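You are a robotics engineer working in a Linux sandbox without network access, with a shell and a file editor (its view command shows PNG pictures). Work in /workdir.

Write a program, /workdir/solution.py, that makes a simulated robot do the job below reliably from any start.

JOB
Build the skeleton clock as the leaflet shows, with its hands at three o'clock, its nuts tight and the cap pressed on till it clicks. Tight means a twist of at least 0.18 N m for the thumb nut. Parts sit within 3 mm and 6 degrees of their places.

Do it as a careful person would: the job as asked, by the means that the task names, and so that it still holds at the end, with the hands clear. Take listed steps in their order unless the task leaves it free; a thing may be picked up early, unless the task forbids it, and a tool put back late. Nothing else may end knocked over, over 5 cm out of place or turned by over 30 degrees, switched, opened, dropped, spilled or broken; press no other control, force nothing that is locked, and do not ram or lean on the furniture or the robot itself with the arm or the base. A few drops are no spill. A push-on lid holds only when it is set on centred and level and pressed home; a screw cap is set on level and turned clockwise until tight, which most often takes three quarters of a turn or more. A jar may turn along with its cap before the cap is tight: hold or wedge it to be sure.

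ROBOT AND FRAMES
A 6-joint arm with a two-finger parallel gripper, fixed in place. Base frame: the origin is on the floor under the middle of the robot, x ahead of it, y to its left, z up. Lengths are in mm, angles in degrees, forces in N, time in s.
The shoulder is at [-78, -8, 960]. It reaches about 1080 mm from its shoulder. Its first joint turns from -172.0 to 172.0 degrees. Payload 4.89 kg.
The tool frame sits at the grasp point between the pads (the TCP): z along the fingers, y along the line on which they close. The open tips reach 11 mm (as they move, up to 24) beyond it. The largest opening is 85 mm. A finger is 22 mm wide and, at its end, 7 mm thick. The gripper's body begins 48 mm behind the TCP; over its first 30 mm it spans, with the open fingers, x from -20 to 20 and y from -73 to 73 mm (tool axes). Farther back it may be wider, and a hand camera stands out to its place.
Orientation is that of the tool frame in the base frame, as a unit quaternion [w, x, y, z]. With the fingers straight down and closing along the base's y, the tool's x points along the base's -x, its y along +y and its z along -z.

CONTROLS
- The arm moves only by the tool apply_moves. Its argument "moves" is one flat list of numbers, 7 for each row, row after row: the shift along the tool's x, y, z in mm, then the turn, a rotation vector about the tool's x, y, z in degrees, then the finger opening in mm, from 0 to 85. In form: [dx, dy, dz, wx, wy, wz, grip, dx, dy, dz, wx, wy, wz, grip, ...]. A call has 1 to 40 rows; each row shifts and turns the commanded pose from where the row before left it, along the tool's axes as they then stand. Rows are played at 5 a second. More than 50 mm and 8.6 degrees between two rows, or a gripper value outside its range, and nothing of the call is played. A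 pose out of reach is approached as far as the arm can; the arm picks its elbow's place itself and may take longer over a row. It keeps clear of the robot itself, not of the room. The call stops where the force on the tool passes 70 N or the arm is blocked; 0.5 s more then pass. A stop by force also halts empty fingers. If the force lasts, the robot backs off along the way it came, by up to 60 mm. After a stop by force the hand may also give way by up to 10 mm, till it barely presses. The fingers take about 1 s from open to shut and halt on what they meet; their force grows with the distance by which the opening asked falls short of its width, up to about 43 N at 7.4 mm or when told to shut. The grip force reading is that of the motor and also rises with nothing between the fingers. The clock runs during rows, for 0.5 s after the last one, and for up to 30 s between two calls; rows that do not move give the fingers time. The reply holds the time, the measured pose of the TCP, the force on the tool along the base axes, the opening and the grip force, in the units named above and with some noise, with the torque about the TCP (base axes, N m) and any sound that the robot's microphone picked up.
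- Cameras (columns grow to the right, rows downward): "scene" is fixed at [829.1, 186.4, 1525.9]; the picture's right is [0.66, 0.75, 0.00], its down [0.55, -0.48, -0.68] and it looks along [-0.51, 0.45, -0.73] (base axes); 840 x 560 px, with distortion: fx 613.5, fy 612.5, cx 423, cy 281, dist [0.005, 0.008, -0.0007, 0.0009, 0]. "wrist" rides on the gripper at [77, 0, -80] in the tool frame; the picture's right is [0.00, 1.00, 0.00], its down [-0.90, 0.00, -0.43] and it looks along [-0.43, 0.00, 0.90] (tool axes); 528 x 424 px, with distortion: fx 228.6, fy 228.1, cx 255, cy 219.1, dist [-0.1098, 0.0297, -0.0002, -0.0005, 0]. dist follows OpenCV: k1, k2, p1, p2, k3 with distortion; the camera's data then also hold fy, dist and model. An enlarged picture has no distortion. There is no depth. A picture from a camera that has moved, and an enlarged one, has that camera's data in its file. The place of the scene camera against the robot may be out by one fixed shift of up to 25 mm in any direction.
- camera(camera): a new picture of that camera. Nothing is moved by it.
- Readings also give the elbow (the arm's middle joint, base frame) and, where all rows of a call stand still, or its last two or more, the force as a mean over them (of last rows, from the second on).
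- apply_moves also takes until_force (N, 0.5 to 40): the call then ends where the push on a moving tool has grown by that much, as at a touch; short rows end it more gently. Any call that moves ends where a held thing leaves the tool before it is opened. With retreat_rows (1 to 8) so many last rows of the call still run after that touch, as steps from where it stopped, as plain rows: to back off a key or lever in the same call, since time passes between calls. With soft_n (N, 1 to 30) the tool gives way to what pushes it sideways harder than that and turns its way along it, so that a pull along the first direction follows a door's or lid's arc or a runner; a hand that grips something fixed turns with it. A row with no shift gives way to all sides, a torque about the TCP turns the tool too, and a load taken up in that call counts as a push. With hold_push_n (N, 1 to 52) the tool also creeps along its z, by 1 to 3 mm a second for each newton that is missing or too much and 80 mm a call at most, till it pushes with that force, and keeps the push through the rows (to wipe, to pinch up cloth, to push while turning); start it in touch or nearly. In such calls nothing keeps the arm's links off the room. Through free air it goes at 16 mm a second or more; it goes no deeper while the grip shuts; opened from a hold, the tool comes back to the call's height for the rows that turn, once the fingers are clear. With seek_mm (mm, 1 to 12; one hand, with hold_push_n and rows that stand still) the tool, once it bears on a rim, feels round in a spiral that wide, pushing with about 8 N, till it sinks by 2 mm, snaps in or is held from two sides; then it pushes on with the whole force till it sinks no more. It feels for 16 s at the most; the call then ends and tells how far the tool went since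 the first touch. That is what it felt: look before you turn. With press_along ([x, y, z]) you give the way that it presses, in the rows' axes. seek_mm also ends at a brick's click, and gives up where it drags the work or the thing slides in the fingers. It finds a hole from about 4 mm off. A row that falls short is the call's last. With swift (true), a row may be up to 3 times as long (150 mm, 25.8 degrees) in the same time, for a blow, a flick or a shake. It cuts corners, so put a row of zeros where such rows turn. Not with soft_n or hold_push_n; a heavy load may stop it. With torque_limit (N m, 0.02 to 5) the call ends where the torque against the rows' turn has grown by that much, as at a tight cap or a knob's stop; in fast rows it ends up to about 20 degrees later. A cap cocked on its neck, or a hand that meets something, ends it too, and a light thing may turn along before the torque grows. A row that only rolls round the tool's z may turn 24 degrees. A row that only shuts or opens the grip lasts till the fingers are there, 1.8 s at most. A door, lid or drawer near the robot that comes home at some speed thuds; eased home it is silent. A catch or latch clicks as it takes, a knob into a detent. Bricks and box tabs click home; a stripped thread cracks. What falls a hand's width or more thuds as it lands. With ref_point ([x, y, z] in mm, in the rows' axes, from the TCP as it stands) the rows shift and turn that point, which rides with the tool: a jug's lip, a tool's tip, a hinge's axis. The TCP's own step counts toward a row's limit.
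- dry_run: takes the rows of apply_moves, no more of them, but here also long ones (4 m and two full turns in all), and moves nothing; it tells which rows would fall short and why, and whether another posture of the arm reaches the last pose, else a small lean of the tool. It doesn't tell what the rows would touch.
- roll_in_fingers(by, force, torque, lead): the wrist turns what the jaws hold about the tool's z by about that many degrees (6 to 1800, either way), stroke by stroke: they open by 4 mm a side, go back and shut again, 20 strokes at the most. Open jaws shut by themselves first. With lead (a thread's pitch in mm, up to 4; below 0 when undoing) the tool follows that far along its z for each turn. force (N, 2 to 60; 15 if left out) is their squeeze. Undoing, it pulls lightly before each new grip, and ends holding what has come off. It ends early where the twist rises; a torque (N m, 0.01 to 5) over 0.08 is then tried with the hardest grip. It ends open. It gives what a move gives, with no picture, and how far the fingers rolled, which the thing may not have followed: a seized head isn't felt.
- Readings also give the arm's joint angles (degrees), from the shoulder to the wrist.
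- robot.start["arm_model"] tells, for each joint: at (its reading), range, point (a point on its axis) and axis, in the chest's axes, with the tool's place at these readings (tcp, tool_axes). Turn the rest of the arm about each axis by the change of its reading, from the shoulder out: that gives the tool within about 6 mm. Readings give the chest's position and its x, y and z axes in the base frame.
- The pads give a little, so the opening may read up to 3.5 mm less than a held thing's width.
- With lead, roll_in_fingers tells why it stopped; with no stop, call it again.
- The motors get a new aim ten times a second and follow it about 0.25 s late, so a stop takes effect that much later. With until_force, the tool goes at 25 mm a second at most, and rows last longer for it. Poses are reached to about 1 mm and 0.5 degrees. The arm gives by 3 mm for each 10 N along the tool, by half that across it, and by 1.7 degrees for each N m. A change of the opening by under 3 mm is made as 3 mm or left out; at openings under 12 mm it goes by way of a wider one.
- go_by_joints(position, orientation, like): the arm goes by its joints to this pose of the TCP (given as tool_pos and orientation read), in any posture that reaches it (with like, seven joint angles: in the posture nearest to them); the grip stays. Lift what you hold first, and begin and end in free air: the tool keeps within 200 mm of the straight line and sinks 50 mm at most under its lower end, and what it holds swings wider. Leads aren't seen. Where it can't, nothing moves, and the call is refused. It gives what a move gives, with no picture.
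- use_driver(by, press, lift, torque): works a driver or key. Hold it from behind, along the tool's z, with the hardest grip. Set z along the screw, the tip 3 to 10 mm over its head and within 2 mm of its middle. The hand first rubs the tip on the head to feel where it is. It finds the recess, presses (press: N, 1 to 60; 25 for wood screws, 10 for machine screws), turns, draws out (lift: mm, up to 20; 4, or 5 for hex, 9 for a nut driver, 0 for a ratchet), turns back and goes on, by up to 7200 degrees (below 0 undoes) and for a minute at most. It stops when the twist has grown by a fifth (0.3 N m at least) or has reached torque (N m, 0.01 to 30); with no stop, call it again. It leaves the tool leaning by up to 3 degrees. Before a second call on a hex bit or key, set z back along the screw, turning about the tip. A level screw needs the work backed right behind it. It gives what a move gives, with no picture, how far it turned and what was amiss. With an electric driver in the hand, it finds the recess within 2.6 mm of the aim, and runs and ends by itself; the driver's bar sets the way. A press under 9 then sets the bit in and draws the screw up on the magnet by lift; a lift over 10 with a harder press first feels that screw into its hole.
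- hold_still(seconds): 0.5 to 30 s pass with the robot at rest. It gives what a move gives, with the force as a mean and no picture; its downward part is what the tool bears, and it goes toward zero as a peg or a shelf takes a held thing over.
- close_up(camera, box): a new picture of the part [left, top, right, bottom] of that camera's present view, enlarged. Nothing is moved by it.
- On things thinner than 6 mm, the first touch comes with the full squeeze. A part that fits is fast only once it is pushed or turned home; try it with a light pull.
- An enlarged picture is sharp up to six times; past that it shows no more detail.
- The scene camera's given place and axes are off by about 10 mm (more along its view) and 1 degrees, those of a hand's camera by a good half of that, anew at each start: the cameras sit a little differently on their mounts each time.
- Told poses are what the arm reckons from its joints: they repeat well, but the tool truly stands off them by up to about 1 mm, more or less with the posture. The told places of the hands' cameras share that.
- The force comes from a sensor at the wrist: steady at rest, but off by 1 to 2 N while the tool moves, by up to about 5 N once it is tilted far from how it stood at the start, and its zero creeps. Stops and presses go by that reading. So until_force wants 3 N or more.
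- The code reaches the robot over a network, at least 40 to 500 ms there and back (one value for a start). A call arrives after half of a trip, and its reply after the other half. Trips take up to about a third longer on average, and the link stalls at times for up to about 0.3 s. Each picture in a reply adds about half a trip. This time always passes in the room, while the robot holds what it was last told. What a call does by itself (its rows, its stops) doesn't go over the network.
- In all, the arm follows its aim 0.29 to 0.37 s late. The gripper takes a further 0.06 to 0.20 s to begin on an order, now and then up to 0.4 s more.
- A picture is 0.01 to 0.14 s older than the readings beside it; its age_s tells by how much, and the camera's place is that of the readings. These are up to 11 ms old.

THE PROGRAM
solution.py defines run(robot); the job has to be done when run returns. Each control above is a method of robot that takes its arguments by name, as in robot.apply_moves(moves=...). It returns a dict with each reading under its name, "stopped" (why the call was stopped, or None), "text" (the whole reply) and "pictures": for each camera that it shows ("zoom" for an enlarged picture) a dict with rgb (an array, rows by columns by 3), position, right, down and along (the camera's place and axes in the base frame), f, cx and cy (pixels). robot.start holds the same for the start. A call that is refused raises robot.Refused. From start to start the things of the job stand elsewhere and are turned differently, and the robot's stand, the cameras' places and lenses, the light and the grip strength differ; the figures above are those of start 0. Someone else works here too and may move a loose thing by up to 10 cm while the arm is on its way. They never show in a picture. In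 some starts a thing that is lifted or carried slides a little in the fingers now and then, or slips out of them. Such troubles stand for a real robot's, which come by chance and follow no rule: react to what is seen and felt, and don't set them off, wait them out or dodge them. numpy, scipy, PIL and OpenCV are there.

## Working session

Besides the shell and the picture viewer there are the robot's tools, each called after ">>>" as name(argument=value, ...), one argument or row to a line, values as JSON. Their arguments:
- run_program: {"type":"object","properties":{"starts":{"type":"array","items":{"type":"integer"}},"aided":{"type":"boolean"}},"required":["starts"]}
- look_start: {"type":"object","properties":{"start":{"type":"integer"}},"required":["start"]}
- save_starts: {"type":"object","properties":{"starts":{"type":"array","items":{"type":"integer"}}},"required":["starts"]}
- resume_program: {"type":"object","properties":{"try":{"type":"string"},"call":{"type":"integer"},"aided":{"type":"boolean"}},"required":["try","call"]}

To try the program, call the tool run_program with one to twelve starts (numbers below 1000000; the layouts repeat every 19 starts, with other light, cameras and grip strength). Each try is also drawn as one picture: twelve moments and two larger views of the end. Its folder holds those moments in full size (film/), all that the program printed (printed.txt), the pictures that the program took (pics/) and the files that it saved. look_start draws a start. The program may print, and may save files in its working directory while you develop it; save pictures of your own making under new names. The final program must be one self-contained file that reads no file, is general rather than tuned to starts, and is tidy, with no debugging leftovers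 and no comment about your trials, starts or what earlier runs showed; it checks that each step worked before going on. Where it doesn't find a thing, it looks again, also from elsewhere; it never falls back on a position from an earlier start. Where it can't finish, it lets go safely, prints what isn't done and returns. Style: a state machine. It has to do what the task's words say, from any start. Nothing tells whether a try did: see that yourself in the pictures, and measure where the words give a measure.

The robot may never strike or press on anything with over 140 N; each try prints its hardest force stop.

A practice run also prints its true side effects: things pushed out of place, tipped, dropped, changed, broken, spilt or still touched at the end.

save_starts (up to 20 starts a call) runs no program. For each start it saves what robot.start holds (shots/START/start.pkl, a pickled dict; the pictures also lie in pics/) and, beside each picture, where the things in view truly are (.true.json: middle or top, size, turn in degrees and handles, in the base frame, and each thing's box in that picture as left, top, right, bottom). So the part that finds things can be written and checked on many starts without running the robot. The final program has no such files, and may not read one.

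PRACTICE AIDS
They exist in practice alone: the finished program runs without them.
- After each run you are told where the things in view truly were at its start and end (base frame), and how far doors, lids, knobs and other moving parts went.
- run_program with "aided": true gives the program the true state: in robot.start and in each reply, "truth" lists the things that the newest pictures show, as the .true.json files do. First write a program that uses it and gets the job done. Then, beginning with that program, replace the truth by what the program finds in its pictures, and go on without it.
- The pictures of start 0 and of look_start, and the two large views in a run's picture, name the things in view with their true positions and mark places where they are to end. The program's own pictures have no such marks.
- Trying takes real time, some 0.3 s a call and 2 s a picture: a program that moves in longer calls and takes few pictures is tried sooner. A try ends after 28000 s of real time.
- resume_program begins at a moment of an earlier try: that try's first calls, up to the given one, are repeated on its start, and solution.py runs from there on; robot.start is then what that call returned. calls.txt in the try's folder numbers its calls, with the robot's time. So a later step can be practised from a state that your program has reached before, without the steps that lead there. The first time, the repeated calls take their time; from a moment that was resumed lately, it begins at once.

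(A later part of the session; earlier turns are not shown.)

>>> run_program(
  starts=[38,40,41,42,43,44,46,48,51,55,56,26],
)

```text
start 38: the program ran to its end; ended at 1054 s after 509 calls; force stops 0; side effects: none; picture: runs/021_start38/film.png
truly, at the start (base frame, mm): clock backboard middle [372.0, 747.0, 790.0], turned -5.0 degrees; copper gear middle [179.0, 698.0, 748.0], turned 32.0 degrees; steel gear middle [150.0, 780.0, 765.0], turned -133.0 degrees; brass gear middle [168.0, 870.0, 755.0], turned -65.0 degrees; steel bridge middle [618.0, 791.0, 755.0], turned -24.0 degrees; clock dial middle [594.0, 505.0, 752.0], turned 168.0 degrees; hour hand middle [275.0, 554.0, 745.0], turned 110.0 degrees; minute hand middle [173.0, 570.0, 745.0], turned 179.0 degrees; clock bell middle [45.0, 670.0, 750.0], turned -22.0 degrees; thumb nut middle [496.0, 573.0, 747.0], turned -10.0 degrees; thumb nut middle [620.0, 530.0, 748.0], turned -24.0 degrees; thumb nut middle [613.0, 645.0, 747.0], turned -91.0 degrees; brass cap middle [118.0, 708.0, 747.0], turned 170.0 degrees
truly, at the end (base frame, mm): clock backboard middle [372.0, 747.0, 790.0], turned -5.0 degrees; copper gear middle [352.0, 678.0, 767.0], turned -17.0 degrees; steel gear middle [385.0, 690.0, 770.0], turned -100.0 degrees; brass gear middle [370.0, 723.0, 774.0], turned -72.0 degrees; steel bridge middle [370.0, 723.0, 794.0], turned -5.0 degrees; clock dial middle [370.0, 722.0, 804.0], turned -5.0 degrees; hour hand middle [385.0, 721.0, 816.0], turned -96.0 degrees; minute hand middle [371.0, 747.0, 826.0], turned -5.0 degrees; clock bell middle [380.0, 831.0, 781.0], turned -50.0 degrees; thumb nut middle [287.0, 730.0, 807.0], turned 43.0 degrees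; thumb nut middle [379.0, 831.0, 799.0], turned 38.0 degrees; thumb nut middle [452.0, 716.0, 807.0], turned -38.0 degrees; brass cap middle [370.0, 723.0, 839.0], turned 167.0 degrees; leaflet middle [303.0, 1039.0, 873.0], turned 5.0 degrees; peg board middle [117.0, 780.0, 752.0], turned 0.0 degrees; dial rest middle [651.0, 864.0, 746.0], turned -24.0 degrees
664 LOCATE: the arm did not get where it was sent (None)
end 1054 s, real 1236 s, 143 pics, steps 12

start 40: the program ran to its end; ended at 1227 s after 605 calls; force stops 0; side effects: none; picture: runs/021_start40/film.png
truly, at the start (base frame, mm): clock backboard middle [782.0, 322.0, 790.0], turned -40.0 degrees; copper gear middle [499.0, 281.0, 750.0], turned 124.0 degrees; steel gear middle [332.0, 535.0, 751.0], turned 76.0 degrees; brass gear middle [438.0, 636.0, 755.0], turned 63.0 degrees; steel bridge middle [852.0, 66.0, 755.0], turned -34.0 degrees; clock dial middle [928.0, 189.0, 757.0], turned 41.0 degrees; hour hand middle [519.0, 281.0, 745.0], turned 86.0 degrees; minute hand middle [448.0, 482.0, 745.0], turned 156.0 degrees; clock bell middle [396.0, 371.0, 750.0], turned 171.0 degrees; thumb nut middle [682.0, 145.0, 747.0], turned 89.0 degrees; thumb nut middle [764.0, 20.0, 747.0], turned 24.0 degrees; thumb nut middle [944.0, -40.0, 747.0], turned 153.0 degrees; brass cap middle [537.0, 424.0, 747.0], turned -148.0 degrees; peg board middle [554.0, 558.0, 752.0], turned -38.0 degrees
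truly, at the end (base frame, mm): clock backboard middle [781.0, 322.0, 790.0], turned -40.0 degrees; copper gear middle [726.0, 277.0, 767.0], turned 91.0 degrees; steel gear middle [760.0, 268.0, 770.0], turned 98.0 degrees; brass gear middle [766.0, 303.0, 774.0], turned 10.0 degrees; steel bridge middle [765.0, 304.0, 794.0], turned -40.0 degrees; clock dial middle [766.0, 304.0, 804.0], turned -40.0 degrees; hour hand middle [778.0, 294.0, 816.0], turned -130.0 degrees; minute hand middle [781.0, 322.0, 826.0], turned -39.0 degrees; clock bell middle [836.0, 387.0, 781.0], turned 155.0 degrees; thumb nut middle [702.0, 357.0, 807.0], turned 144.0 degrees; thumb nut middle [830.0, 250.0, 807.0], turned 81.0 degrees; thumb nut middle [835.0, 387.0, 799.0], turned -137.0 degrees; brass cap middle [766.0, 304.0, 839.0], turned -136.0 degrees; dial rest middle [896.0, 133.0, 746.0], turned -34.0 degrees; leaflet middle [926.0, 567.0, 873.0], turned -48.0 degrees; peg board middle [554.0, 558.0, 752.0], turned -38.0 degrees
946 TIGHTEN: the nut does not get tight
1032 LOCATE: the arm did not get where it was sent (None)
end 1227 s, real 1579 s, 142 pics, steps 12

start 41: the program ran to its end; ended at 1475 s after 842 calls; force stops 0; side effects: none; picture: runs/021_start41/film.png
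truly, at the start (base frame, mm): clock backboard middle [353.0, 671.0, 790.0], turned 1.0 degrees; copper gear middle [48.0, 560.0, 748.0], turned -27.0 degrees; steel gear middle [188.0, 870.0, 751.0], turned -175.0 degrees; brass gear middle [-18.0, 698.0, 755.0], turned -63.0 degrees; steel bridge middle [670.0, 658.0, 755.0], turned 13.0 degrees; clock dial middle [665.0, 848.0, 758.0], turned -30.0 degrees; hour hand middle [168.0, 677.0, 745.0], turned 49.0 degrees; minute hand middle [176.0, 518.0, 745.0], turned -72.0 degrees; clock bell middle [73.0, 889.0, 750.0], turned 41.0 degrees; thumb nut middle [496.0, 645.0, 747.0], turned -40.0 degrees; thumb nut middle [652.0, 581.0, 747.0], turned 57.0 degrees; thumb nut middle [565.0, 544.0, 747.0], turned 76.0 degrees; brass cap middle [65.0, 718.0, 747.0], turned 19.0 degrees
truly, at the end (base frame, mm): clock backboard middle [353.0, 670.0, 790.0], turned 1.0 degrees; copper gear middle [341.0, 599.0, 767.0], turned -83.0 degrees; steel gear middle [372.0, 615.0, 770.0], turned -131.0 degrees; brass gear middle [354.0, 646.0, 774.0], turned -100.0 degrees; steel bridge middle [353.0, 646.0, 794.0], turned 1.0 degrees; clock dial middle [354.0, 645.0, 804.0], turned 1.0 degrees; hour hand middle [168.0, 677.0, 745.0], turned 49.0 degrees; minute hand middle [176.0, 518.0, 745.0], turned -72.0 degrees; thumb nut middle [496.0, 645.0, 747.0], turned -40.0 degrees; thumb nut middle [271.0, 645.0, 807.0], turned 103.0 degrees; thumb nut middle [437.0, 647.0, 807.0], turned 113.0 degrees; brass cap middle [65.0, 718.0, 747.0], turned 19.0 degrees; dial rest middle [652.0, 736.0, 746.0], turned 13.0 degrees; peg board middle [67.0, 780.0, 752.0], turned 0.0 degrees; leaflet middle [302.0, 1062.0, 873.0], turned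 -1.0 degrees
132 GRASP: the copper gear is no longer where it lay
620 TIGHTEN: the nut does not get tight
709 TIGHTEN: the nut does not get tight
797 TIGHTEN: the nut does not get tight
879 LOCATE: the arm did not get where it was sent (None)
1113 TIGHTEN: the nut does not get tight
1203 TIGHTEN: the nut does not get tight
1293 TIGHTEN: the nut does not get tight
1382 TIGHTEN: the nut does not get tight
1473 TIGHTEN: the nut does not get tight
1473 not done: right thumb nut, bell, bell's thumb nut, hour hand at three, minute hand at twelve, cap
end 1475 s, real 2083 s, 135 pics, steps 6

start 42: the program ran to its end; ended at 1363 s after 607 calls; force stops 0; side effects: none; picture: runs/021_start42/film.png
truly, at the start (base frame, mm): clock backboard middle [866.0, 355.0, 790.0], turned -137.0 degrees; copper gear middle [587.0, 198.0, 748.0], turned -8.0 degrees; steel gear middle [534.0, 540.0, 751.0], turned 174.0 degrees; brass gear middle [644.0, 398.0, 755.0], turned 131.0 degrees; steel bridge middle [867.0, 54.0, 755.0], turned -53.0 degrees; clock dial middle [1033.0, 114.0, 759.0], turned -100.0 degrees; hour hand middle [656.0, 240.0, 745.0], turned -45.0 degrees; minute hand middle [462.0, 364.0, 745.0], turned -120.0 degrees; clock bell middle [660.0, 684.0, 750.0], turned -56.0 degrees; thumb nut middle [797.0, 196.0, 747.0], turned -4.0 degrees; thumb nut middle [771.0, 38.0, 747.0], turned -112.0 degrees; thumb nut middle [972.0, -52.0, 747.0], turned 66.0 degrees; brass cap middle [410.0, 497.0, 747.0], turned 83.0 degrees; peg board middle [634.0, 541.0, 752.0], turned -46.0 degrees
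truly, at the end (base frame, mm): clock backboard middle [866.0, 354.0, 790.0], turned -137.0 degrees; copper gear middle [828.0, 415.0, 767.0], turned -29.0 degrees; steel gear middle [815.0, 382.0, 770.0], turned 116.0 degrees; brass gear middle [849.0, 372.0, 774.0], turned 127.0 degrees; steel bridge middle [850.0, 372.0, 794.0], turned 43.0 degrees; clock dial middle [849.0, 372.0, 804.0], turned -137.0 degrees; hour hand middle [838.0, 361.0, 816.0], turned 134.0 degrees; minute hand middle [863.0, 352.0, 826.0], turned -145.0 degrees; clock bell middle [923.0, 293.0, 781.0], turned -109.0 degrees; thumb nut middle [923.0, 293.0, 799.0], turned 39.0 degrees; thumb nut middle [910.0, 428.0, 807.0], turned -43.0 degrees; thumb nut middle [788.0, 315.0, 807.0], turned 128.0 degrees; brass cap middle [410.0, 497.0, 747.0], turned 83.0 degrees; leaflet middle [1085.0, 485.0, 873.0], turned -44.0 degrees; peg board middle [634.0, 541.0, 752.0], turned -46.0 degrees
594 ALIGN: the thumb nut slipped out of the fingers
1129 LOCATE: the arm did not get where it was sent (None)
1255 LOCATE: the minute hand is not seen
1306 LOCATE: the minute hand is not seen
1345 SURVEY: the arm did not get where it was sent (None)
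1354 LOCATE: the minute hand is not seen
1360 not done: minute hand at twelve, cap
end 1363 s, real 1517 s, 195 pics, steps 10

start 43: the program did not end by itself; ended at 149 s after 63 calls; force stops 0; side effects: wclock first is still touched; picture: runs/021_start43/film.png
truly, at the start (base frame, mm): clock backboard middle [680.0, 324.0, 790.0], turned 137.0 degrees; copper gear middle [445.0, 693.0, 762.0], turned 95.0 degrees; steel gear middle [434.0, 375.0, 751.0], turned 13.0 degrees; brass gear middle [478.0, 267.0, 755.0], turned -172.0 degrees; steel bridge middle [884.0, 67.0, 755.0], turned -17.0 degrees; clock dial middle [1018.0, 171.0, 755.0], turned 153.0 degrees; hour hand middle [463.0, 382.0, 745.0], turned 31.0 degrees; minute hand middle [499.0, 420.0, 745.0], turned 16.0 degrees; clock bell middle [413.0, 553.0, 750.0], turned -2.0 degrees; thumb nut middle [724.0, 114.0, 747.0], turned -148.0 degrees; thumb nut middle [714.0, 41.0, 747.0], turned 100.0 degrees; thumb nut middle [781.0, -38.0, 747.0], turned 149.0 degrees; brass cap middle [352.0, 617.0, 747.0], turned 153.0 degrees; peg board middle [523.0, 609.0, 752.0], turned -41.0 degrees
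truly, at the end (base frame, mm): clock backboard middle [680.0, 324.0, 790.0], turned 137.0 degrees; copper gear middle [738.0, 366.0, 857.0], turned 77.0 degrees; steel gear middle [434.0, 375.0, 751.0], turned 13.0 degrees; brass gear middle [478.0, 267.0, 755.0], turned -172.0 degrees; steel bridge middle [884.0, 67.0, 755.0], turned -17.0 degrees; clock dial middle [1018.0, 171.0, 755.0], turned 153.0 degrees; hour hand middle [463.0, 382.0, 745.0], turned 31.0 degrees; minute hand middle [499.0, 420.0, 745.0], turned 16.0 degrees; clock bell middle [413.0, 553.0, 750.0], turned -2.0 degrees; thumb nut middle [724.0, 114.0, 747.0], turned -148.0 degrees; thumb nut middle [714.0, 41.0, 747.0], turned 100.0 degrees; thumb nut middle [781.0, -38.0, 747.0], turned 149.0 degrees; brass cap middle [352.0, 617.0, 747.0], turned 153.0 degrees; leaflet middle [882.0, 537.0, 873.0], turned -55.0 degrees; dial rest middle [907.0, 143.0, 746.0], turned -17.0 degrees; peg board middle [523.0, 609.0, 752.0], turned -41.0 degrees

start 44: the program did not end by itself; ended at 138 s after 60 calls; force stops 0; side effects: wclock first is still touched; picture: runs/021_start44/film.png
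truly, at the start (base frame, mm): clock backboard middle [847.0, 324.0, 790.0], turned -127.0 degrees; copper gear middle [488.0, 323.0, 748.0], turned 177.0 degrees; steel gear middle [556.0, 270.0, 751.0], turned -54.0 degrees; brass gear middle [493.0, 482.0, 755.0], turned 22.0 degrees; steel bridge middle [927.0, 33.0, 755.0], turned -42.0 degrees; clock dial middle [1072.0, 88.0, 757.0], turned -30.0 degrees; hour hand middle [652.0, 293.0, 745.0], turned -7.0 degrees; minute hand middle [439.0, 420.0, 745.0], turned 10.0 degrees; clock bell middle [707.0, 566.0, 750.0], turned 28.0 degrees; thumb nut middle [778.0, 93.0, 747.0], turned 40.0 degrees; thumb nut middle [818.0, -47.0, 747.0], turned -123.0 degrees; thumb nut middle [783.0, 157.0, 747.0], turned 13.0 degrees; brass cap middle [443.0, 530.0, 747.0], turned -95.0 degrees
truly, at the end (base frame, mm): clock backboard middle [847.0, 324.0, 790.0], turned -127.0 degrees; copper gear middle [799.0, 376.0, 856.0], turned 149.0 degrees; steel gear middle [556.0, 270.0, 751.0], turned -54.0 degrees; brass gear middle [493.0, 482.0, 755.0], turned 22.0 degrees; steel bridge middle [927.0, 33.0, 755.0], turned -42.0 degrees; clock dial middle [1072.0, 88.0, 757.0], turned -30.0 degrees; hour hand middle [652.0, 293.0, 745.0], turned -7.0 degrees; minute hand middle [439.0, 420.0, 745.0], turned 10.0 degrees; clock bell middle [707.0, 566.0, 750.0], turned 28.0 degrees; thumb nut middle [778.0, 93.0, 747.0], turned 40.0 degrees; thumb nut middle [818.0, -47.0, 747.0], turned -123.0 degrees; thumb nut middle [783.0, 157.0, 747.0], turned 13.0 degrees; brass cap middle [443.0, 530.0, 747.0], turned -95.0 degrees; leaflet middle [996.0, 512.0, 873.0], turned -45.0 degrees; peg board middle [558.0, 516.0, 752.0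], turned -46.0 degrees; dial rest middle [980.0, 93.0, 746.0], turned -42.0 degrees

start 46: the program ran to its end; ended at 1126 s after 532 calls; force stops 0; side effects: none; picture: runs/021_start46/film.png
truly, at the start (base frame, mm): clock backboard middle [761.0, 432.0, 790.0], turned -48.0 degrees; copper gear middle [543.0, 550.0, 749.0], turned 85.0 degrees; steel gear middle [552.0, 787.0, 753.0], turned -157.0 degrees; brass gear middle [653.0, 642.0, 755.0], turned -56.0 degrees; steel bridge middle [933.0, 210.0, 755.0], turned -43.0 degrees; clock dial middle [1004.0, 394.0, 752.0], turned -133.0 degrees; hour hand middle [638.0, 529.0, 745.0], turned -36.0 degrees; minute hand middle [566.0, 553.0, 745.0], turned 5.0 degrees; clock bell middle [462.0, 676.0, 750.0], turned 70.0 degrees; thumb nut middle [799.0, 240.0, 747.0], turned -56.0 degrees; thumb nut middle [881.0, 185.0, 747.0], turned -6.0 degrees; thumb nut middle [965.0, 79.0, 747.0], turned -95.0 degrees; brass cap middle [477.0, 600.0, 747.0], turned -162.0 degrees
truly, at the end (base frame, mm): clock backboard middle [761.0, 432.0, 790.0], turned -49.0 degrees; copper gear middle [700.0, 396.0, 767.0], turned 71.0 degrees; steel gear middle [732.0, 382.0, 770.0], turned -157.0 degrees; brass gear middle [744.0, 416.0, 774.0], turned -73.0 degrees; steel bridge middle [744.0, 416.0, 794.0], turned -48.0 degrees; clock dial middle [744.0, 415.0, 804.0], turned -48.0 degrees; hour hand middle [754.0, 405.0, 816.0], turned -137.0 degrees; minute hand middle [761.0, 432.0, 826.0], turned -47.0 degrees; clock bell middle [825.0, 487.0, 781.0], turned 106.0 degrees; thumb nut middle [689.0, 478.0, 807.0], turned 4.0 degrees; thumb nut middle [798.0, 354.0, 807.0], turned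 51.0 degrees; thumb nut middle [824.0, 488.0, 799.0], turned -31.0 degrees; brass cap middle [743.0, 416.0, 839.0], turned 115.0 degrees; dial rest middle [988.0, 268.0, 746.0], turned -43.0 degrees; peg board middle [681.0, 710.0, 752.0], turned -32.0 degrees; leaflet middle [1028.0, 692.0, 873.0], turned -45.0 degrees
321 ALIGN: the dial has moved in the fingers
756 ALIGN: the bell has moved in the fingers
end 1126 s, real 1391 s, 133 pics, steps 12

start 48: the program ran to its end; ended at 1295 s after 555 calls; force stops 0; side effects: none; picture: runs/021_start48/film.png
truly, at the start (base frame, mm): clock backboard middle [819.0, 450.0, 790.0], turned -38.0 degrees; copper gear middle [385.0, 636.0, 748.0], turned 123.0 degrees; steel gear middle [745.0, 631.0, 753.0], turned 116.0 degrees; brass gear middle [586.0, 400.0, 756.0], turned -43.0 degrees; steel bridge middle [950.0, 205.0, 755.0], turned -24.0 degrees; clock dial middle [1039.0, 329.0, 759.0], turned -168.0 degrees; hour hand middle [617.0, 395.0, 745.0], turned 47.0 degrees; minute hand middle [575.0, 603.0, 745.0], turned 106.0 degrees; clock bell middle [471.0, 586.0, 750.0], turned -28.0 degrees; thumb nut middle [769.0, 206.0, 747.0], turned -125.0 degrees; thumb nut middle [880.0, 155.0, 747.0], turned 13.0 degrees; thumb nut middle [809.0, 158.0, 747.0], turned 167.0 degrees; brass cap middle [553.0, 672.0, 747.0], turned -142.0 degrees
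truly, at the end (base frame, mm): clock backboard middle [819.0, 449.0, 790.0], turned -38.0 degrees; copper gear middle [765.0, 403.0, 767.0], turned 59.0 degrees; steel gear middle [799.0, 395.0, 770.0], turned 153.0 degrees; brass gear middle [804.0, 431.0, 774.0], turned 9.0 degrees; steel bridge middle [805.0, 430.0, 794.0], turned -38.0 degrees; clock dial middle [804.0, 430.0, 804.0], turned -38.0 degrees; hour hand middle [816.0, 421.0, 816.0], turned -128.0 degrees; minute hand middle [818.0, 450.0, 826.0], turned -37.0 degrees; clock bell middle [870.0, 516.0, 781.0], turned -53.0 degrees; thumb nut middle [871.0, 516.0, 799.0], turned -58.0 degrees; thumb nut middle [869.0, 379.0, 807.0], turned 67.0 degrees; thumb nut middle [739.0, 482.0, 807.0], turned -138.0 degrees; brass cap middle [804.0, 431.0, 839.0], turned -169.0 degrees; dial rest middle [983.0, 278.0, 746.0], turned -24.0 degrees; leaflet middle [1016.0, 688.0, 873.0], turned -45.0 degrees; peg board middle [700.0, 722.0, 752.0], turned -33.0 degrees
706 LOCATE: the arm did not get where it was sent (None)
1169 LOCATE: the arm did not get where it was sent (None)
end 1295 s, real 1439 s, 158 pics, steps 12

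start 51: the program did not end by itself; ended at 337 s after 162 calls; force stops 0; side effects: wclock dial is still touched; picture: runs/021_start51/film.png
truly, at the start (base frame, mm): clock backboard middle [453.0, 727.0, 790.0], turned 2.0 degrees; copper gear middle [105.0, 800.0, 762.0], turned -143.0 degrees; steel gear middle [54.0, 915.0, 751.0], turned 48.0 degrees; brass gear middle [236.0, 898.0, 755.0], turned 46.0 degrees; steel bridge middle [742.0, 697.0, 755.0], turned 3.0 degrees; clock dial middle [685.0, 582.0, 747.0], turned -3.0 degrees; hour hand middle [271.0, 671.0, 745.0], turned -65.0 degrees; minute hand middle [182.0, 688.0, 745.0], turned -120.0 degrees; clock bell middle [167.0, 608.0, 750.0], turned -93.0 degrees; thumb nut middle [593.0, 625.0, 747.0], turned -123.0 degrees; thumb nut middle [695.0, 605.0, 747.0], turned -5.0 degrees; thumb nut middle [842.0, 607.0, 747.0], turned 131.0 degrees; brass cap middle [239.0, 625.0, 747.0], turned 142.0 degrees
truly, at the end (base frame, mm): clock backboard middle [453.0, 727.0, 790.0], turned 2.0 degrees; copper gear middle [441.0, 656.0, 767.0], turned 168.0 degrees; steel gear middle [472.0, 672.0, 770.0], turned 86.0 degrees; brass gear middle [453.0, 703.0, 774.0], turned 38.0 degrees; steel bridge middle [454.0, 703.0, 794.0], turned 2.0 degrees; clock dial middle [453.0, 703.0, 856.0], turned -6.0 degrees; hour hand middle [271.0, 671.0, 745.0], turned -65.0 degrees; minute hand middle [182.0, 688.0, 745.0], turned -120.0 degrees; clock bell middle [167.0, 608.0, 750.0], turned -93.0 degrees; thumb nut middle [593.0, 625.0, 747.0], turned -123.0 degrees; thumb nut middle [695.0, 605.0, 747.0], turned -5.0 degrees; thumb nut middle [842.0, 607.0, 747.0], turned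 131.0 degrees; brass cap middle [239.0, 625.0, 747.0], turned 142.0 degrees; dial rest middle [737.0, 777.0, 746.0], turned 3.0 degrees; leaflet middle [491.0, 1067.0, 873.0], turned 1.0 degrees; peg board middle [136.0, 821.0, 752.0], turned 0.0 degrees

start 55: the program ran to its end; ended at 1434 s after 572 calls; force stops 0; side effects: none; picture: runs/021_start55/film.png
truly, at the start (base frame, mm): clock backboard middle [246.0, 845.0, 790.0], turned -165.0 degrees; copper gear middle [-167.0, 909.0, 748.0], turned 32.0 degrees; steel gear middle [-25.0, 865.0, 765.0], turned -90.0 degrees; brass gear middle [77.0, 630.0, 755.0], turned 119.0 degrees; steel bridge middle [510.0, 741.0, 755.0], turned 4.0 degrees; clock dial middle [510.0, 908.0, 759.0], turned 4.0 degrees; hour hand middle [149.0, 649.0, 745.0], turned -90.0 degrees; minute hand middle [9.0, 755.0, 745.0], turned 73.0 degrees; clock bell middle [-88.0, 737.0, 750.0], turned -146.0 degrees; thumb nut middle [390.0, 598.0, 747.0], turned -175.0 degrees; thumb nut middle [466.0, 593.0, 747.0], turned -88.0 degrees; thumb nut middle [584.0, 580.0, 747.0], turned -111.0 degrees; brass cap middle [4.0, 679.0, 747.0], turned 124.0 degrees
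truly, at the end (base frame, mm): clock backboard middle [246.0, 845.0, 790.0], turned -165.0 degrees; copper gear middle [242.0, 916.0, 767.0], turned 3.0 degrees; steel gear middle [215.0, 894.0, 770.0], turned -175.0 degrees; brass gear middle [240.0, 868.0, 774.0], turned 111.0 degrees; steel bridge middle [240.0, 869.0, 794.0], turned 15.0 degrees; clock dial middle [240.0, 868.0, 804.0], turned -165.0 degrees; hour hand middle [225.0, 866.0, 816.0], turned 97.0 degrees; minute hand middle [9.0, 755.0, 745.0], turned 73.0 degrees; clock bell middle [268.0, 764.0, 781.0], turned 180.0 degrees; thumb nut middle [267.0, 764.0, 799.0], turned -121.0 degrees; thumb nut middle [160.0, 847.0, 807.0], turned -24.0 degrees; thumb nut middle [320.0, 889.0, 807.0], turned -38.0 degrees; brass cap middle [4.0, 679.0, 747.0], turned 124.0 degrees; leaflet middle [241.0, 1110.0, 873.0], turned 1.0 degrees; peg board middle [-33.0, 830.0, 752.0], turned 0.0 degrees; dial rest middle [505.0, 821.0, 746.0], turned 4.0 degrees
247 GRASP: the brass gear is no longer where it lay
960 LOCATE: the arm did not get where it was sent (None)
1316 LOCATE: the hour hand is not seen
1374 LOCATE: the hour hand is not seen
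1394 LOCATE: the hour hand is not seen
1408 LOCATE: the hour hand is not seen
1424 LOCATE: the hour hand is not seen
1430 not done: hour hand at three, minute hand at twelve, cap
end 1434 s, real 1567 s, 181 pics, steps 9

start 56: the program ran to its end; ended at 1308 s after 536 calls; force stops 0; side effects: none; picture: runs/021_start56/film.png
truly, at the start (base frame, mm): clock backboard middle [818.0, 242.0, 790.0], turned -39.0 degrees; copper gear middle [764.0, 416.0, 762.0], turned 104.0 degrees; steel gear middle [571.0, 429.0, 751.0], turned 177.0 degrees; brass gear middle [588.0, 663.0, 755.0], turned -171.0 degrees; steel bridge middle [972.0, 29.0, 755.0], turned -37.0 degrees; clock dial middle [1121.0, 59.0, 755.0], turned -22.0 degrees; hour hand middle [619.0, 204.0, 745.0], turned 74.0 degrees; minute hand middle [671.0, 396.0, 745.0], turned -154.0 degrees; clock bell middle [429.0, 464.0, 750.0], turned 128.0 degrees; thumb nut middle [810.0, 8.0, 747.0], turned -169.0 degrees; thumb nut middle [872.0, 35.0, 747.0], turned -18.0 degrees; thumb nut middle [938.0, -88.0, 747.0], turned 162.0 degrees; brass cap middle [508.0, 524.0, 747.0], turned 16.0 degrees
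truly, at the end (base frame, mm): clock backboard middle [818.0, 242.0, 790.0], turned -39.0 degrees; copper gear middle [764.0, 196.0, 767.0], turned 69.0 degrees; steel gear middle [797.0, 187.0, 770.0], turned -147.0 degrees; brass gear middle [803.0, 223.0, 774.0], turned 129.0 degrees; steel bridge middle [803.0, 223.0, 794.0], turned -39.0 degrees; clock dial middle [802.0, 223.0, 804.0], turned -39.0 degrees; hour hand middle [814.0, 215.0, 816.0], turned -126.0 degrees; minute hand middle [818.0, 242.0, 826.0], turned -39.0 degrees; clock bell middle [870.0, 307.0, 781.0], turned 117.0 degrees; thumb nut middle [870.0, 308.0, 799.0], turned -116.0 degrees; thumb nut middle [738.0, 275.0, 807.0], turned 30.0 degrees; thumb nut middle [867.0, 171.0, 807.0], turned -149.0 degrees; brass cap middle [803.0, 223.0, 839.0], turned 2.0 degrees; leaflet middle [993.0, 463.0, 873.0], turned -48.0 degrees; dial rest middle [1021.0, 93.0, 746.0], turned -37.0 degrees; peg board middle [675.0, 497.0, 752.0], turned -46.0 degrees
435 GRASP: the thumb nut is no longer where it lay
845 LOCATE: the arm did not get where it was sent (None)
end 1308 s, real 1388 s, 162 pics, steps 12

start 26: the program ran to its end; ended at 1114 s after 538 calls; force stops 0; side effects: none; picture: runs/021_start26/film.png
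truly, at the start (base frame, mm): clock backboard middle [360.0, 737.0, 790.0], turned -7.0 degrees; copper gear middle [145.0, 600.0, 748.0], turned -110.0 degrees; steel gear middle [62.0, 546.0, 751.0], turned -31.0 degrees; brass gear middle [136.0, 797.0, 769.0], turned -82.0 degrees; steel bridge middle [591.0, 608.0, 755.0], turned -17.0 degrees; clock dial middle [599.0, 744.0, 758.0], turned 71.0 degrees; hour hand middle [148.0, 679.0, 745.0], turned -25.0 degrees; minute hand middle [60.0, 681.0, 745.0], turned 162.0 degrees; clock bell middle [-139.0, 732.0, 750.0], turned 124.0 degrees; thumb nut middle [386.0, 561.0, 747.0], turned 170.0 degrees; thumb nut middle [562.0, 518.0, 747.0], turned -66.0 degrees; thumb nut middle [722.0, 627.0, 747.0], turned -176.0 degrees; brass cap middle [34.0, 565.0, 747.0], turned 154.0 degrees
truly, at the end (base frame, mm): clock backboard middle [361.0, 736.0, 790.0], turned -7.0 degrees; copper gear middle [338.0, 669.0, 767.0], turned -163.0 degrees; steel gear middle [371.0, 680.0, 770.0], turned -31.0 degrees; brass gear middle [358.0, 713.0, 774.0], turned -95.0 degrees; steel bridge middle [358.0, 713.0, 794.0], turned -7.0 degrees; clock dial middle [358.0, 713.0, 804.0], turned -7.0 degrees; hour hand middle [372.0, 708.0, 816.0], turned -109.0 degrees; minute hand middle [60.0, 681.0, 745.0], turned 162.0 degrees; clock bell middle [372.0, 820.0, 781.0], turned 81.0 degrees; thumb nut middle [440.0, 702.0, 807.0], turned -149.0 degrees; thumb nut middle [275.0, 723.0, 807.0], turned -8.0 degrees; thumb nut middle [371.0, 820.0, 799.0], turned -107.0 degrees; brass cap middle [34.0, 565.0, 747.0], turned 154.0 degrees; leaflet middle [426.0, 1043.0, 873.0], turned 3.0 degrees; peg board middle [83.0, 810.0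, 752.0], turned 10.0 degrees; dial rest middle [615.0, 684.0, 746.0], turned -17.0 degrees
605 LOCATE: the arm did not get where it was sent (None)
890 SURVEY: the arm did not get where it was sent (None)
939 LOCATE: the hour hand is not seen
992 LOCATE: the hour hand is not seen
1047 LOCATE: the hour hand is not seen
1100 LOCATE: the hour hand is not seen
1112 not done: hour hand at three, minute hand at twelve, cap
end 1114 s, real 1201 s, 187 pics, steps 9
```

```bash
cd /workdir && for s in 43 44 51; do echo == $s; ls runs/021_start$s; tail -n 8 runs/021_start$s/notes.txt; tail -n 3 runs/021_start$s/calls.txt | cut -c1-300; cat runs/021_start$s/printed.txt; done; free -g; df -h /workdir /tmp
```

```text
== 43
calls.txt
film
film.png
notes.txt
pics
printed.txt
solution.py
  138.3 grasp       z 66.7 F [-0.1 -0.4  0.1] Tz 0.0 w 29.4   
  139.3 grasp       z 64.9 F [ 0.2 -0.1  0.1] Tz 0.0 w 29.4   
  140.2 grasp       z 66.5 F [ 0.2 -0.1 -0.1] Tz 0.0 w 29.4   
  142.8 grasp       z 46.2 F [ 0.2 -0.5  0. ] Tz 0.0 w 29.4   
  144.4 grasp       z 46.1 F [ 0.1 -0.2  0.1] Tz 0.01 w 14.4   
  144.4 grasp      target [444.45 693.06 754.54] tilt 0.2 yaw 58.6
  144.4 align    -- copper gear pic 27
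  148.8 align      board n 3 moved [-0.13 -0.19  0.  ] -0.01 miss 0.04 max 0.05
61 148.8 s apply_moves
62 149.0 s close_up
63 149.3 s close_up
== 44
calls.txt
film
film.png
notes.txt
pics
printed.txt
solution.py
  121.9 grasp    -- copper gear pic 26
  127.6 grasp       z 67.6 F [0.2 1.3 0.1] Tz -0.03 w 29.6   
  129.1 grasp       z 51.8 F [-0.6  1.5 -0.4] Tz -0.02 w 29.6   
  131.9 grasp       z 31.2 F [ 0.2  0.8 -0.2] Tz -0.01 w 29.6   
  133.5 grasp       z 31.3 F [ 0.3  0.8 -0.2] Tz 0.0 w 14.4   
  133.5 grasp      target [487.85 322.44 740.46] tilt 0.0 yaw 69.2
  133.5 align    -- copper gear pic 27
  137.2 align      board n 3 moved [-0.15 -0.02  0.  ] 0.01 miss 0.08 max 0.09
58 137.2 s apply_moves
59 137.3 s close_up
60 137.6 s close_up
== 51
calls.txt
film
film.png
notes.txt
pics
printed.txt
solution.py
  326.7 grasp       z 48.0 F [-0.1  0.6  0.1] Tz -0.01 w 33.7   
  327.8 grasp       z 48.9 F [ 0.  -0.1  0.6] Tz -0.02 w 33.7   
  328.9 grasp       z 48.3 F [-0.4  0.2  0.5] Tz -0.01 w 33.7   
  331.4 grasp       z 27.9 F [ 0.  -0.1  0.5] Tz -0.01 w 33.7   
  332.8 grasp       z 28.1 F [-0.2  0.2  0.6] Tz 0.01 w 19.1   
  332.8 grasp      target [684.63 582.19 740.47] tilt 0.0 yaw -2.6
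  332.8 align    -- dial pic 59
  336.3 align      board n 2 moved [ 0.11 -0.2   0.  ] 0.01 miss 0.05 max 0.06
160 336.3 s apply_moves
161 336.6 s close_up
162 337.0 s close_up
               total        used        free      shared  buff/cache   available
Mem:               3           0           3           0           0           3
Swap:              0           0           0
Filesystem      Size  Used Avail Use% Mounted on
/dev/vda        252G  3.5G   78G   5% /
/dev/vda        252G  3.5G   78G   5% /
```

```bash
cd /workdir && grep -h "travel fail" runs/021_start*/notes.txt | cut -c1-900
```

```text
  605.0 locate     travel fail: wanted [-104.5   780.37  899.77] tilt 162.0 yaw -74.8 is [-107.5  761.   900.2] tilt 162.0 yaw -72.7 posture [(np.float64(767.0), np.float64(-1.0)), (np.float64(733.0), np.float64(-5.0)), (np.float64(709.0), np.float64(-8.0)), (np.float64(695.0), np.float64(-11.0)), (np.float64(692.0), np.float64(-13.0)), (np.float64(699.0), np.float64(-16.0)), (np.float64(717.0), np.float64(-19.0))]  0.1, -0.03] grip_width: 85.2 gripper_force: 0.0 joint angles: [87.2, 45.6, 0.0, 61.5, 100.8, 73.0, -21.0] elbow: [67.9, 304.0, 1257.0] joints allow a turn about the tool's z of: [190.0, -150.0] chest position: [-0.1, 0.1, 959.9] chest axes: [[1.0, 0.0001, 0.0], [-0.0001, 1.0, 0.0], [0.0, 0.0, 1.0]]
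  889.5 survey     travel fail: wanted [ 576.78  233.29 1039.95] tilt 180.0 yaw -155.7 is [ 581.8  236.5 1041.1] tilt 179.8 yaw -155.2 posture [(np.float64(744.0), np.float64(-1.0)), (np.float64(692.0), np.float64(-0.0)), (np.float64(645.0), np.float64(-1.0)), (np.float64(606.0), np.float64(-2.0)), (np.float64(577.0), np.float64(-4.0)), (np.float64(558.0), np.float64(-8.0)), (np.float64(551.0), np.float64(-11.0))] 0.15, -0.01] grip_width: 85.2 gripper_force: 0.1 joint angles: [10.9, 10.4, 0.0, 93.6, 104.0, 90.2, -13.8] elbow: [133.9, 21.1, 1378.2] joints allow a turn about the tool's z of: [180.0, -160.0] chest position: [-0.1, 0.1, 959.9] chest axes: [[1.0, -0.0001, 0.0], [0.0001, 1.0, 0.0], [0.0, 0.0, 1.0]]
  664.4 locate     travel fail: wanted [ 89.85 707.65 900.38] tilt 162.0 yaw -88.8 is [ 90.4 698.8 901. ] tilt 161.9 yaw -87.3 posture [(np.float64(783.0), np.float64(-1.0)), (np.float64(729.0), np.float64(-6.0)), (np.float64(686.0), np.float64(-12.0)), (np.float64(653.0), np.float64(-16.0)), (np.float64(632.0), np.float64(-21.0))] .13, 0.03] grip_width: 84.7 gripper_force: 0.1 joint angles: [70.6, 34.9, 0.0, 80.0, 107.8, 73.3, -23.2] elbow: [134.1, 232.1, 1309.0] joints allow a turn about the tool's z of: [190.0, -150.0] chest position: [-0.0, -0.1, 960.1] chest axes: [[1.0, 0.0001, 0.0], [-0.0001, 1.0, 0.0], [0.0, 0.0, 1.0]]
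 1031.7 locate     travel fail: wanted [588.69 260.1  888.92] tilt 162.0 yaw -149.4 is [593.2 252.8 890. ] tilt 161.8 yaw -147.6 posture [(np.float64(764.0), np.float64(-1.0)), (np.float64(681.0), np.float64(-6.0)), (np.float64(604.0), np.float64(-13.0)), (np.float64(536.0), np.float64(-22.0))] [-0.02, 0.06, 0.01] grip_width: 85.2 gripper_force: 0.1 joint angles: [5.5, 22.7, 0.0, 100.9, 115.1, 74.0, -28.0] elbow: [222.9, 22.9, 1352.0] joints allow a turn about the tool's z of: [200.0, -140.0] chest position: [0.2, -0.0, 960.0] chest axes: [[1.0, 0.0, 0.0], [0.0, 1.0, 0.0], [0.0, 0.0, 1.0]]
  879.3 locate     travel fail: wanted [553.95 649.89 893.22] tilt 162.0 yaw -124.1 is [553.9 656.9 895. ] tilt 161.9 yaw -122.4 posture [(np.float64(651.0), np.float64(-1.0)), (np.float64(656.0), np.float64(-7.0)), (np.float64(675.0), np.float64(-12.0)), (np.float64(707.0), np.float64(-16.0))] 0.09, 0.03] grip_width: 85.0 gripper_force: 0.0 joint angles: [38.6, 52.1, 0.0, 50.6, 97.3, 72.8, -19.8] elbow: [318.1, 215.1, 1221.1] joints allow a turn about the tool's z of: [190.0, -150.0] chest position: [-0.0, -0.0, 960.0] chest axes: [[1.0, -0.0001, 0.0], [0.0001, 1.0, 0.0], [0.0, 0.0, 1.0]]
  594.1 align      travel fail: wanted [787.92 316.59 848.8 ] tilt 179.9 yaw -113.6 is [796.3 212.7 824.9] tilt 179.9 yaw -171.1 posture [(np.float64(660.0), np.float64(5.0)), (np.float64(667.0), np.float64(-12.0)), (np.float64(681.0), np.float64(-29.0)), (np.float64(691.0), np.float64(-47.0))] 3, 117.9, 90.0, -2.9] elbow: [367.0, 39.7, 1252.0] joints allow a turn about the tool's z of: [170.0, -170.0] chest position: [-0.1, -0.1, 960.0] chest axes: [[1.0, 0.0, 0.0], [0.0, 1.0, 0.0], [0.0, 0.0, 1.0]] stopped in row 4: the held thing left the tool; the commanded pose is now the measured one
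 1129.3 locate     travel fail: wanted [498.89 369.4  888.52] tilt 162.0 yaw -135.4 is [499.1 365.3 885.5] tilt 162.8 yaw -135.2 posture [(np.float64(774.0), np.float64(-1.0)), (np.float64(696.0), np.float64(-6.0)), (np.float64(624.0), np.float64(-12.0)), (np.float64(559.0), np.float64(-19.0)), (np.float64(500.0), np.float64(-26.0))] .05, 0.01, -0.01] grip_width: 85.1 gripper_force: 0.0 joint angles: [19.4, 20.4, 0.0, 105.3, 118.2, 74.4, -26.5] elbow: [196.9, 55.9, 1358.0] joints allow a turn about the tool's z of: [200.0, -140.0] chest position: [-0.1, -0.1, 960.0] chest axes: [[1.0, 0.0, 0.0], [0.0, 1.0, 0.0], [0.0, 0.0, 1.0]]
 1345.2 survey     travel fail: wanted [ 850.59 -331.78 1051.75] tilt 172.0 yaw 157.2 is [ 855.  -330.1 1049.6] tilt 172.2 yaw 157.6 posture [(np.float64(676.0), np.float64(-11.0)), (np.float64(728.0), np.float64(-10.0)), (np.float64(781.0), np.float64(-9.0))] 0.08, 0.01, 0.02] grip_width: 84.7 gripper_force: 0.1 joint angles: [-31.8, 50.6, 0.0, 32.5, 90.9, 88.8, -9.3] elbow: [343.0, -167.2, 1229.9] joints allow a turn about the tool's z of: [180.0, -160.0] chest position: [-0.1, -0.1, 960.0] chest axes: [[1.0, 0.0, 0.0], [0.0, 1.0, 0.0], [0.0, 0.0, 1.0]]
  706.1 locate     travel fail: wanted [529.22 590.52 899.27] tilt 162.0 yaw -125.0 is [527.5 586.3 896.9] tilt 162.2 yaw -124.4 posture [(np.float64(761.0), np.float64(-1.0)), (np.float64(722.0), np.float64(-5.0)), (np.float64(695.0), np.float64(-9.0)), (np.float64(679.0), np.float64(-14.0)), (np.float64(674.0), np.float64(-18.0))]  0.09, 0.0] grip_width: 84.9 gripper_force: 0.0 joint angles: [35.7, 41.5, 0.0, 69.4, 104.6, 73.4, -20.8] elbow: [284.9, 170.0, 1277.8] joints allow a turn about the tool's z of: [190.0, -150.0] chest position: [0.2, -0.1, 960.1] chest axes: [[1.0, 0.0001, 0.0], [-0.0001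, 1.0, 0.0], [0.0, 0.0, 1.0]]
 1169.4 locate     travel fail: wanted [537.73 728.87 889.33] tilt 162.0 yaw -126.2 is [534.1 724.4 889.6] tilt 161.9 yaw -125.2 posture [(np.float64(787.0), np.float64(-17.0)), (np.float64(779.0), np.float64(-9.0)), (np.float64(785.0), np.float64(-1.0))] -0.04, 0.03] grip_width: 85.2 gripper_force: 0.1 joint angles: [52.9, 60.8, 0.0, 36.4, 98.1, 108.1, -2.0] elbow: [278.0, 300.0, 1167.0] joints allow a turn about the tool's z of: [170.0, -170.0] chest position: [0.2, -0.1, 960.1] chest axes: [[1.0, 0.0001, 0.0], [-0.0001, 1.0, 0.0], [0.0, 0.0, 1.0]]
  960.0 locate     travel fail: wanted [-139.06  764.86  900.71] tilt 162.0 yaw -78.7 is [-137.8  759.9  899.5] tilt 161.7 yaw -77.7 posture [(np.float64(711.0), np.float64(-19.0)), (np.float64(702.0), np.float64(-10.0)), (np.float64(708.0), np.float64(-1.0))] .17, 0.01] grip_width: 85.1 gripper_force: 0.0 joint angles: [100.3, 46.5, 0.0, 62.0, 109.2, 108.2, -2.0] elbow: [-1.9, 302.3, 1253.1] joints allow a turn about the tool's z of: [170.0, -170.0] chest position: [-0.0, -0.0, 960.1] chest axes: [[1.0, 0.0001, 0.0], [-0.0001, 1.0, 0.0], [0.0, 0.0, 1.0]]
  844.9 locate     travel fail: wanted [488.31 464.12 899.35] tilt 162.0 yaw -128.6 is [483.9 458.7 899.5] tilt 161.9 yaw -127.7 posture [(np.float64(792.0), np.float64(-1.0)), (np.float64(728.0), np.float64(-6.0)), (np.float64(672.0), np.float64(-11.0)), (np.float64(627.0), np.float64(-15.0)), (np.float64(590.0), np.float64(-19.0)), (np.float64(565.0), np.float64(-23.0))] , 0.17, 0.07] grip_width: 85.3 gripper_force: 0.0 joint angles: [28.3, 25.8, 0.0, 94.9, 113.1, 73.5, -25.1] elbow: [219.0, 94.0, 1343.0] joints allow a turn about the tool's z of: [200.0, -150.0] chest position: [0.2, 0.1, 960.0] chest axes: [[1.0, 0.0001, 0.0], [-0.0001, 1.0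, 0.0], [0.0, 0.0, 1.0]]
```

```bash
cd /workdir && dmesg 2>/dev/null | tail -5; grep -n "tighten" runs/021_start41/notes.txt | sed -n 1,100p | cut -c1-130
```

```text
189:  550.5 tighten  -- left thumb nut pic 90
190:  551.9 tighten     z 87.9 F [-0.1 -0.3  0.7] Tz 0.02 w 25.4   
191:  553.2 tighten     z 87.9 F [0.2 0.3 0.5] Tz 0.11 w 25.4   
192:  554.5 tighten     z 87.9 F [ 0.  -0.3  0.1] Tz 0.1 w 25.4   
193:  555.8 tighten     z 87.9 F [-0.3 -0.1  0.6] Tz 0.05 w 25.4   
194:  557.1 tighten     z 87.9 F [0.4 0.7 0.6] Tz 0.07 w 25.0   
195:  558.5 tighten     z 87.9 F [ 0.1 -0.2  0.6] Tz 0.19 w 25.0   
196:  559.8 tighten     z 87.8 F [0.2 0.4 0.6] Tz 0.24 w 25.0   
197:  561.1 tighten     z 87.8 F [-0.2 -0.2  0.3] Tz 0.2 w 25.4   
198:  562.4 tighten     z 87.8 F [ 0.4 -0.5  0. ] Tz 0.16 w 25.4   
199:  563.7 tighten     z 87.8 F [0.  0.  0.5] Tz 0.12 w 25.4   
200:  565.1 tighten     z 87.8 F [0.  0.2 0.2] Tz 0.08 w 25.4   
201:  567.2 tighten     z 87.8 F [-0.1 -0.4 -0.1] Tz 0.02 w 35.1   
202:  568.5 tighten     z 87.8 F [ 0.  -0.4 -0.2] Tz 0.03 w 25.4   
203:  569.8 tighten     z 87.8 F [0.2 0.  0.1] Tz 0.14 w 25.4   
204:  571.1 tighten     z 87.8 F [0.2 0.1 0.7] Tz 0.12 w 25.4   
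205:  572.5 tighten     z 87.8 F [ 0.4 -0.6  0.5] Tz 0.07 w 25.4   
206:  574.0 tighten     z 87.8 F [-0.1 -0.2  0.2] Tz 0.02 w 25.0   
207:  575.3 tighten     z 87.8 F [-0.1  0.1  0.3] Tz 0.13 w 24.6   
208:  576.6 tighten     z 87.8 F [ 0.3 -0.3  0. ] Tz 0.25 w 25.0   
209:  578.0 tighten     z 87.7 F [0.  0.1 0.7] Tz 0.19 w 25.4   
210:  579.3 tighten     z 87.7 F [0.1 0.5 0.5] Tz 0.17 w 25.4   
211:  580.6 tighten     z 87.7 F [-0.3 -0.3  0.2] Tz 0.15 w 25.4   
212:  581.9 tighten     z 87.7 F [ 0.  -0.6  0.7] Tz 0.11 w 25.4   
213:  584.1 tighten     z 87.7 F [0.3 0.  0.5] Tz 0.02 w 35.5   
214:  585.4 tighten     z 87.7 F [0.4 0.5 0.5] Tz 0.02 w 25.4   
215:  586.8 tighten     z 87.7 F [-0.2 -0.2  0.1] Tz 0.17 w 25.4   
216:  588.1 tighten     z 87.7 F [ 0.2 -0.4  0.8] Tz 0.12 w 25.4   
217:  589.4 tighten     z 87.7 F [0.1 0.  0.6] Tz 0.1 w 25.4   
218:  590.7 tighten     z 87.6 F [ 0.3 -0.4  0.8] Tz 0.05 w 25.0   
219:  592.0 tighten     z 87.6 F [ 0.3 -0.4 -0.2] Tz 0.1 w 25.0   
220:  593.4 tighten     z 87.6 F [-0.3 -0.1  0.1] Tz 0.21 w 25.0   
221:  594.7 tighten     z 87.6 F [-0.2 -0.5  0.9] Tz 0.22 w 25.4   
222:  596.0 tighten     z 87.6 F [0.1 0.  0.1] Tz 0.19 w 25.4   
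223:  597.3 tighten     z 87.6 F [0.3 0.2 0.7] Tz 0.14 w 25.4   
224:  598.7 tighten     z 87.5 F [-0.3 -0.2  0.9] Tz 0.12 w 25.4   
225:  600.8 tighten     z 87.6 F [0.2 0.  0.4] Tz 0.01 w 35.5   
226:  602.1 tighten     z 87.6 F [0.2 0.1 0.8] Tz 0.04 w 25.4   
227:  603.4 tighten     z 87.6 F [-0.3 -0.2  0.3] Tz 0.17 w 25.4   
228:  604.8 tighten     z 87.6 F [ 0.3 -0.6 -0.1] Tz 0.13 w 25.4   
229:  606.1 tighten     z 87.6 F [0.2 0.1 0.5] Tz 0.1 w 25.4   
230:  607.4 tighten     z 87.5 F [ 0.1 -0.2  0.4] Tz 0.06 w 25.4   
231:  608.7 tighten     z 87.5 F [0.2 0.1 0.9] Tz 0.06 w 25.0   
232:  611.0 tighten     z 87.6 F [-0.8 -0.3  0.2] Tz 0.11 w 25.0   
233:  612.3 tighten     z 87.7 F [0.4 0.1 0.8] Tz 0.22 w 25.0   
234:  613.6 tighten     z 87.9 F [ 0.1 -0.1  0.2] Tz 0.2 w 25.4   
235:  614.9 tighten     z 88.1 F [ 0.2 -0.3  0.5] Tz 0.17 w 25.4   
236:  616.3 tighten     z 88.3 F [-0.4 -0.2  0.4] Tz 0.13 w 25.4   
237:  619.5 tighten     z 87.9 F [ 0.  -0.3  0.2] Tz 0.01 w 35.5   
238:  619.5 tighten  >> TIGHTEN: the nut does not get tight
251:  642.2 tighten  -- left thumb nut pic 93
252:  643.5 tighten     z 88.8 F [0.6 1.6 0.6] Tz 0.01 w 25.4   
253:  644.8 tighten     z 88.7 F [0.  0.2 1.1] Tz 0.19 w 25.4   
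254:  646.1 tighten     z 88.7 F [ 0.2  0.3 -0.1] Tz 0.15 w 25.4   
255:  647.4 tighten     z 88.7 F [-0.1  0.1  0.6] Tz 0.12 w 25.4   
256:  648.8 tighten     z 88.7 F [ 0.2 -0.1  0.6] Tz 0.08 w 25.4   
257:  650.1 tighten     z 88.7 F [0.2 0.3 0.6] Tz 0.02 w 25.0   
258:  651.4 tighten     z 88.7 F [-0.2 -0.1  0.3] Tz 0.15 w 24.6   
259:  652.7 tighten     z 88.6 F [ 0.1 -0.2  0.7] Tz 0.25 w 25.0   
260:  654.0 tighten     z 88.6 F [ 0.2 -0.1  0.5] Tz 0.23 w 25.4   
261:  655.4 tighten     z 88.6 F [-0.4 -0.1  0.6] Tz 0.2 w 25.4   
262:  656.7 tighten     z 88.6 F [0.3 0.3 0.4] Tz 0.15 w 25.4   
263:  658.8 tighten     z 88.6 F [ 0.7 -0.2  0.5] Tz 0.02 w 35.5   
264:  660.2 tighten     z 88.8 F [0.4 0.5 0.3] Tz 0.05 w 25.0   
265:  661.5 tighten     z 88.7 F [0.3 0.2 0.5] Tz 0.2 w 25.4   
266:  662.8 tighten     z 88.7 F [-0.3 -0.3  0.8] Tz 0.16 w 25.4   
267:  664.1 tighten     z 88.7 F [ 0.1 -0.2  0.7] Tz 0.12 w 25.4   
268:  665.5 tighten     z 88.7 F [ 0.1 -0.1  0.5] Tz 0.09 w 25.4   
269:  666.8 tighten     z 88.7 F [-0.3 -0.4  0.6] Tz 0.02 w 25.0   
270:  668.1 tighten     z 88.7 F [ 0.1 -0.5  0.9] Tz 0.11 w 24.6   
271:  669.4 tighten     z 88.6 F [-0.3 -0.1  0.5] Tz 0.22 w 25.0   
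272:  670.7 tighten     z 88.6 F [-0.3 -0.1  0.2] Tz 0.23 w 25.4   
273:  672.0 tighten     z 88.6 F [-0.1  0.1  0.4] Tz 0.18 w 25.4   
274:  673.4 tighten     z 88.6 F [0.2 0.  0.5] Tz 0.14 w 25.4   
275:  675.5 tighten     z 88.8 F [ 0.2 -0.2  0.4] Tz 0.01 w 35.5   
276:  676.8 tighten     z 88.9 F [0.5 1.8 0.5] Tz 0.05 w 25.0   
277:  678.1 tighten     z 88.8 F [-0.1  0.3  0.4] Tz 0.2 w 25.4   
278:  679.5 tighten     z 88.8 F [-0.2 -0.7  0.4] Tz 0.18 w 25.4   
279:  680.8 tighten     z 88.8 F [0.2 0.1 0.3] Tz 0.14 w 25.4   
280:  682.1 tighten     z 88.8 F [ 0.5 -0.6  0.4] Tz 0.1 w 25.4   
281:  683.5 tighten     z 88.8 F [0.3 0.2 0.2] Tz 0.06 w 25.4   
282:  684.9 tighten     z 88.8 F [-0.1 -0.1 -0.1] Tz 0.08 w 25.0   
283:  686.4 tighten     z 88.8 F [ 0.3 -0.3  0.7] Tz 0.18 w 25.0   
284:  687.7 tighten     z 88.7 F [ 0.  -0.1  0.1] Tz 0.23 w 25.0   
285:  689.0 tighten     z 88.7 F [-0.1  0.2  0.4] Tz 0.2 w 25.4   
286:  690.4 tighten     z 88.6 F [-0.3  0.1  0.8] Tz 0.14 w 25.4   
287:  692.5 tighten     z 89.3 F [0.  0.1 0.3] Tz 0.01 w 35.5   
288:  693.8 tighten     z 89.4 F [0.3 1.4 0.4] Tz 0.06 w 25.0   
289:  695.1 tighten     z 89.4 F [-0.1  0.4  1. ] Tz 0.21 w 25.4   
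290:  696.5 tighten     z 89.4 F [-0.2 -0.4  0.4] Tz 0.18 w 25.4   
291:  697.8 tighten     z 89.3 F [-0.2 -0.2  0.3] Tz 0.14 w 25.4   
292:  699.1 tighten     z 89.3 F [-0.1 -0.6  0.5] Tz 0.11 w 25.4   
293:  700.5 tighten     z 89.3 F [-0.1  0.   0.3] Tz 0.06 w 25.4   
294:  701.8 tighten     z 89.3 F [ 0.3 -0.1  0.3] Tz 0.02 w 25.0   
295:  703.1 tighten     z 89.3 F [-0.2 -0.3  0.5] Tz 0.17 w 24.6   
296:  704.5 tighten     z 89.3 F [-0.1  0.1  0.3] Tz 0.24 w 25.0   
297:  705.8 tighten     z 89.2 F [-0.4 -0.2  0.6] Tz 0.21 w 25.4   
298:  707.1 tighten     z 89.2 F [ 0.3 -0.3  0.6] Tz 0.16 w 25.4   
299:  709.4 tighten     z 89.3 F [ 0.4 -0.1  1.2] Tz 0.01 w 35.5   
300:  709.4 tighten  >> TIGHTEN: the nut does not get tight
```

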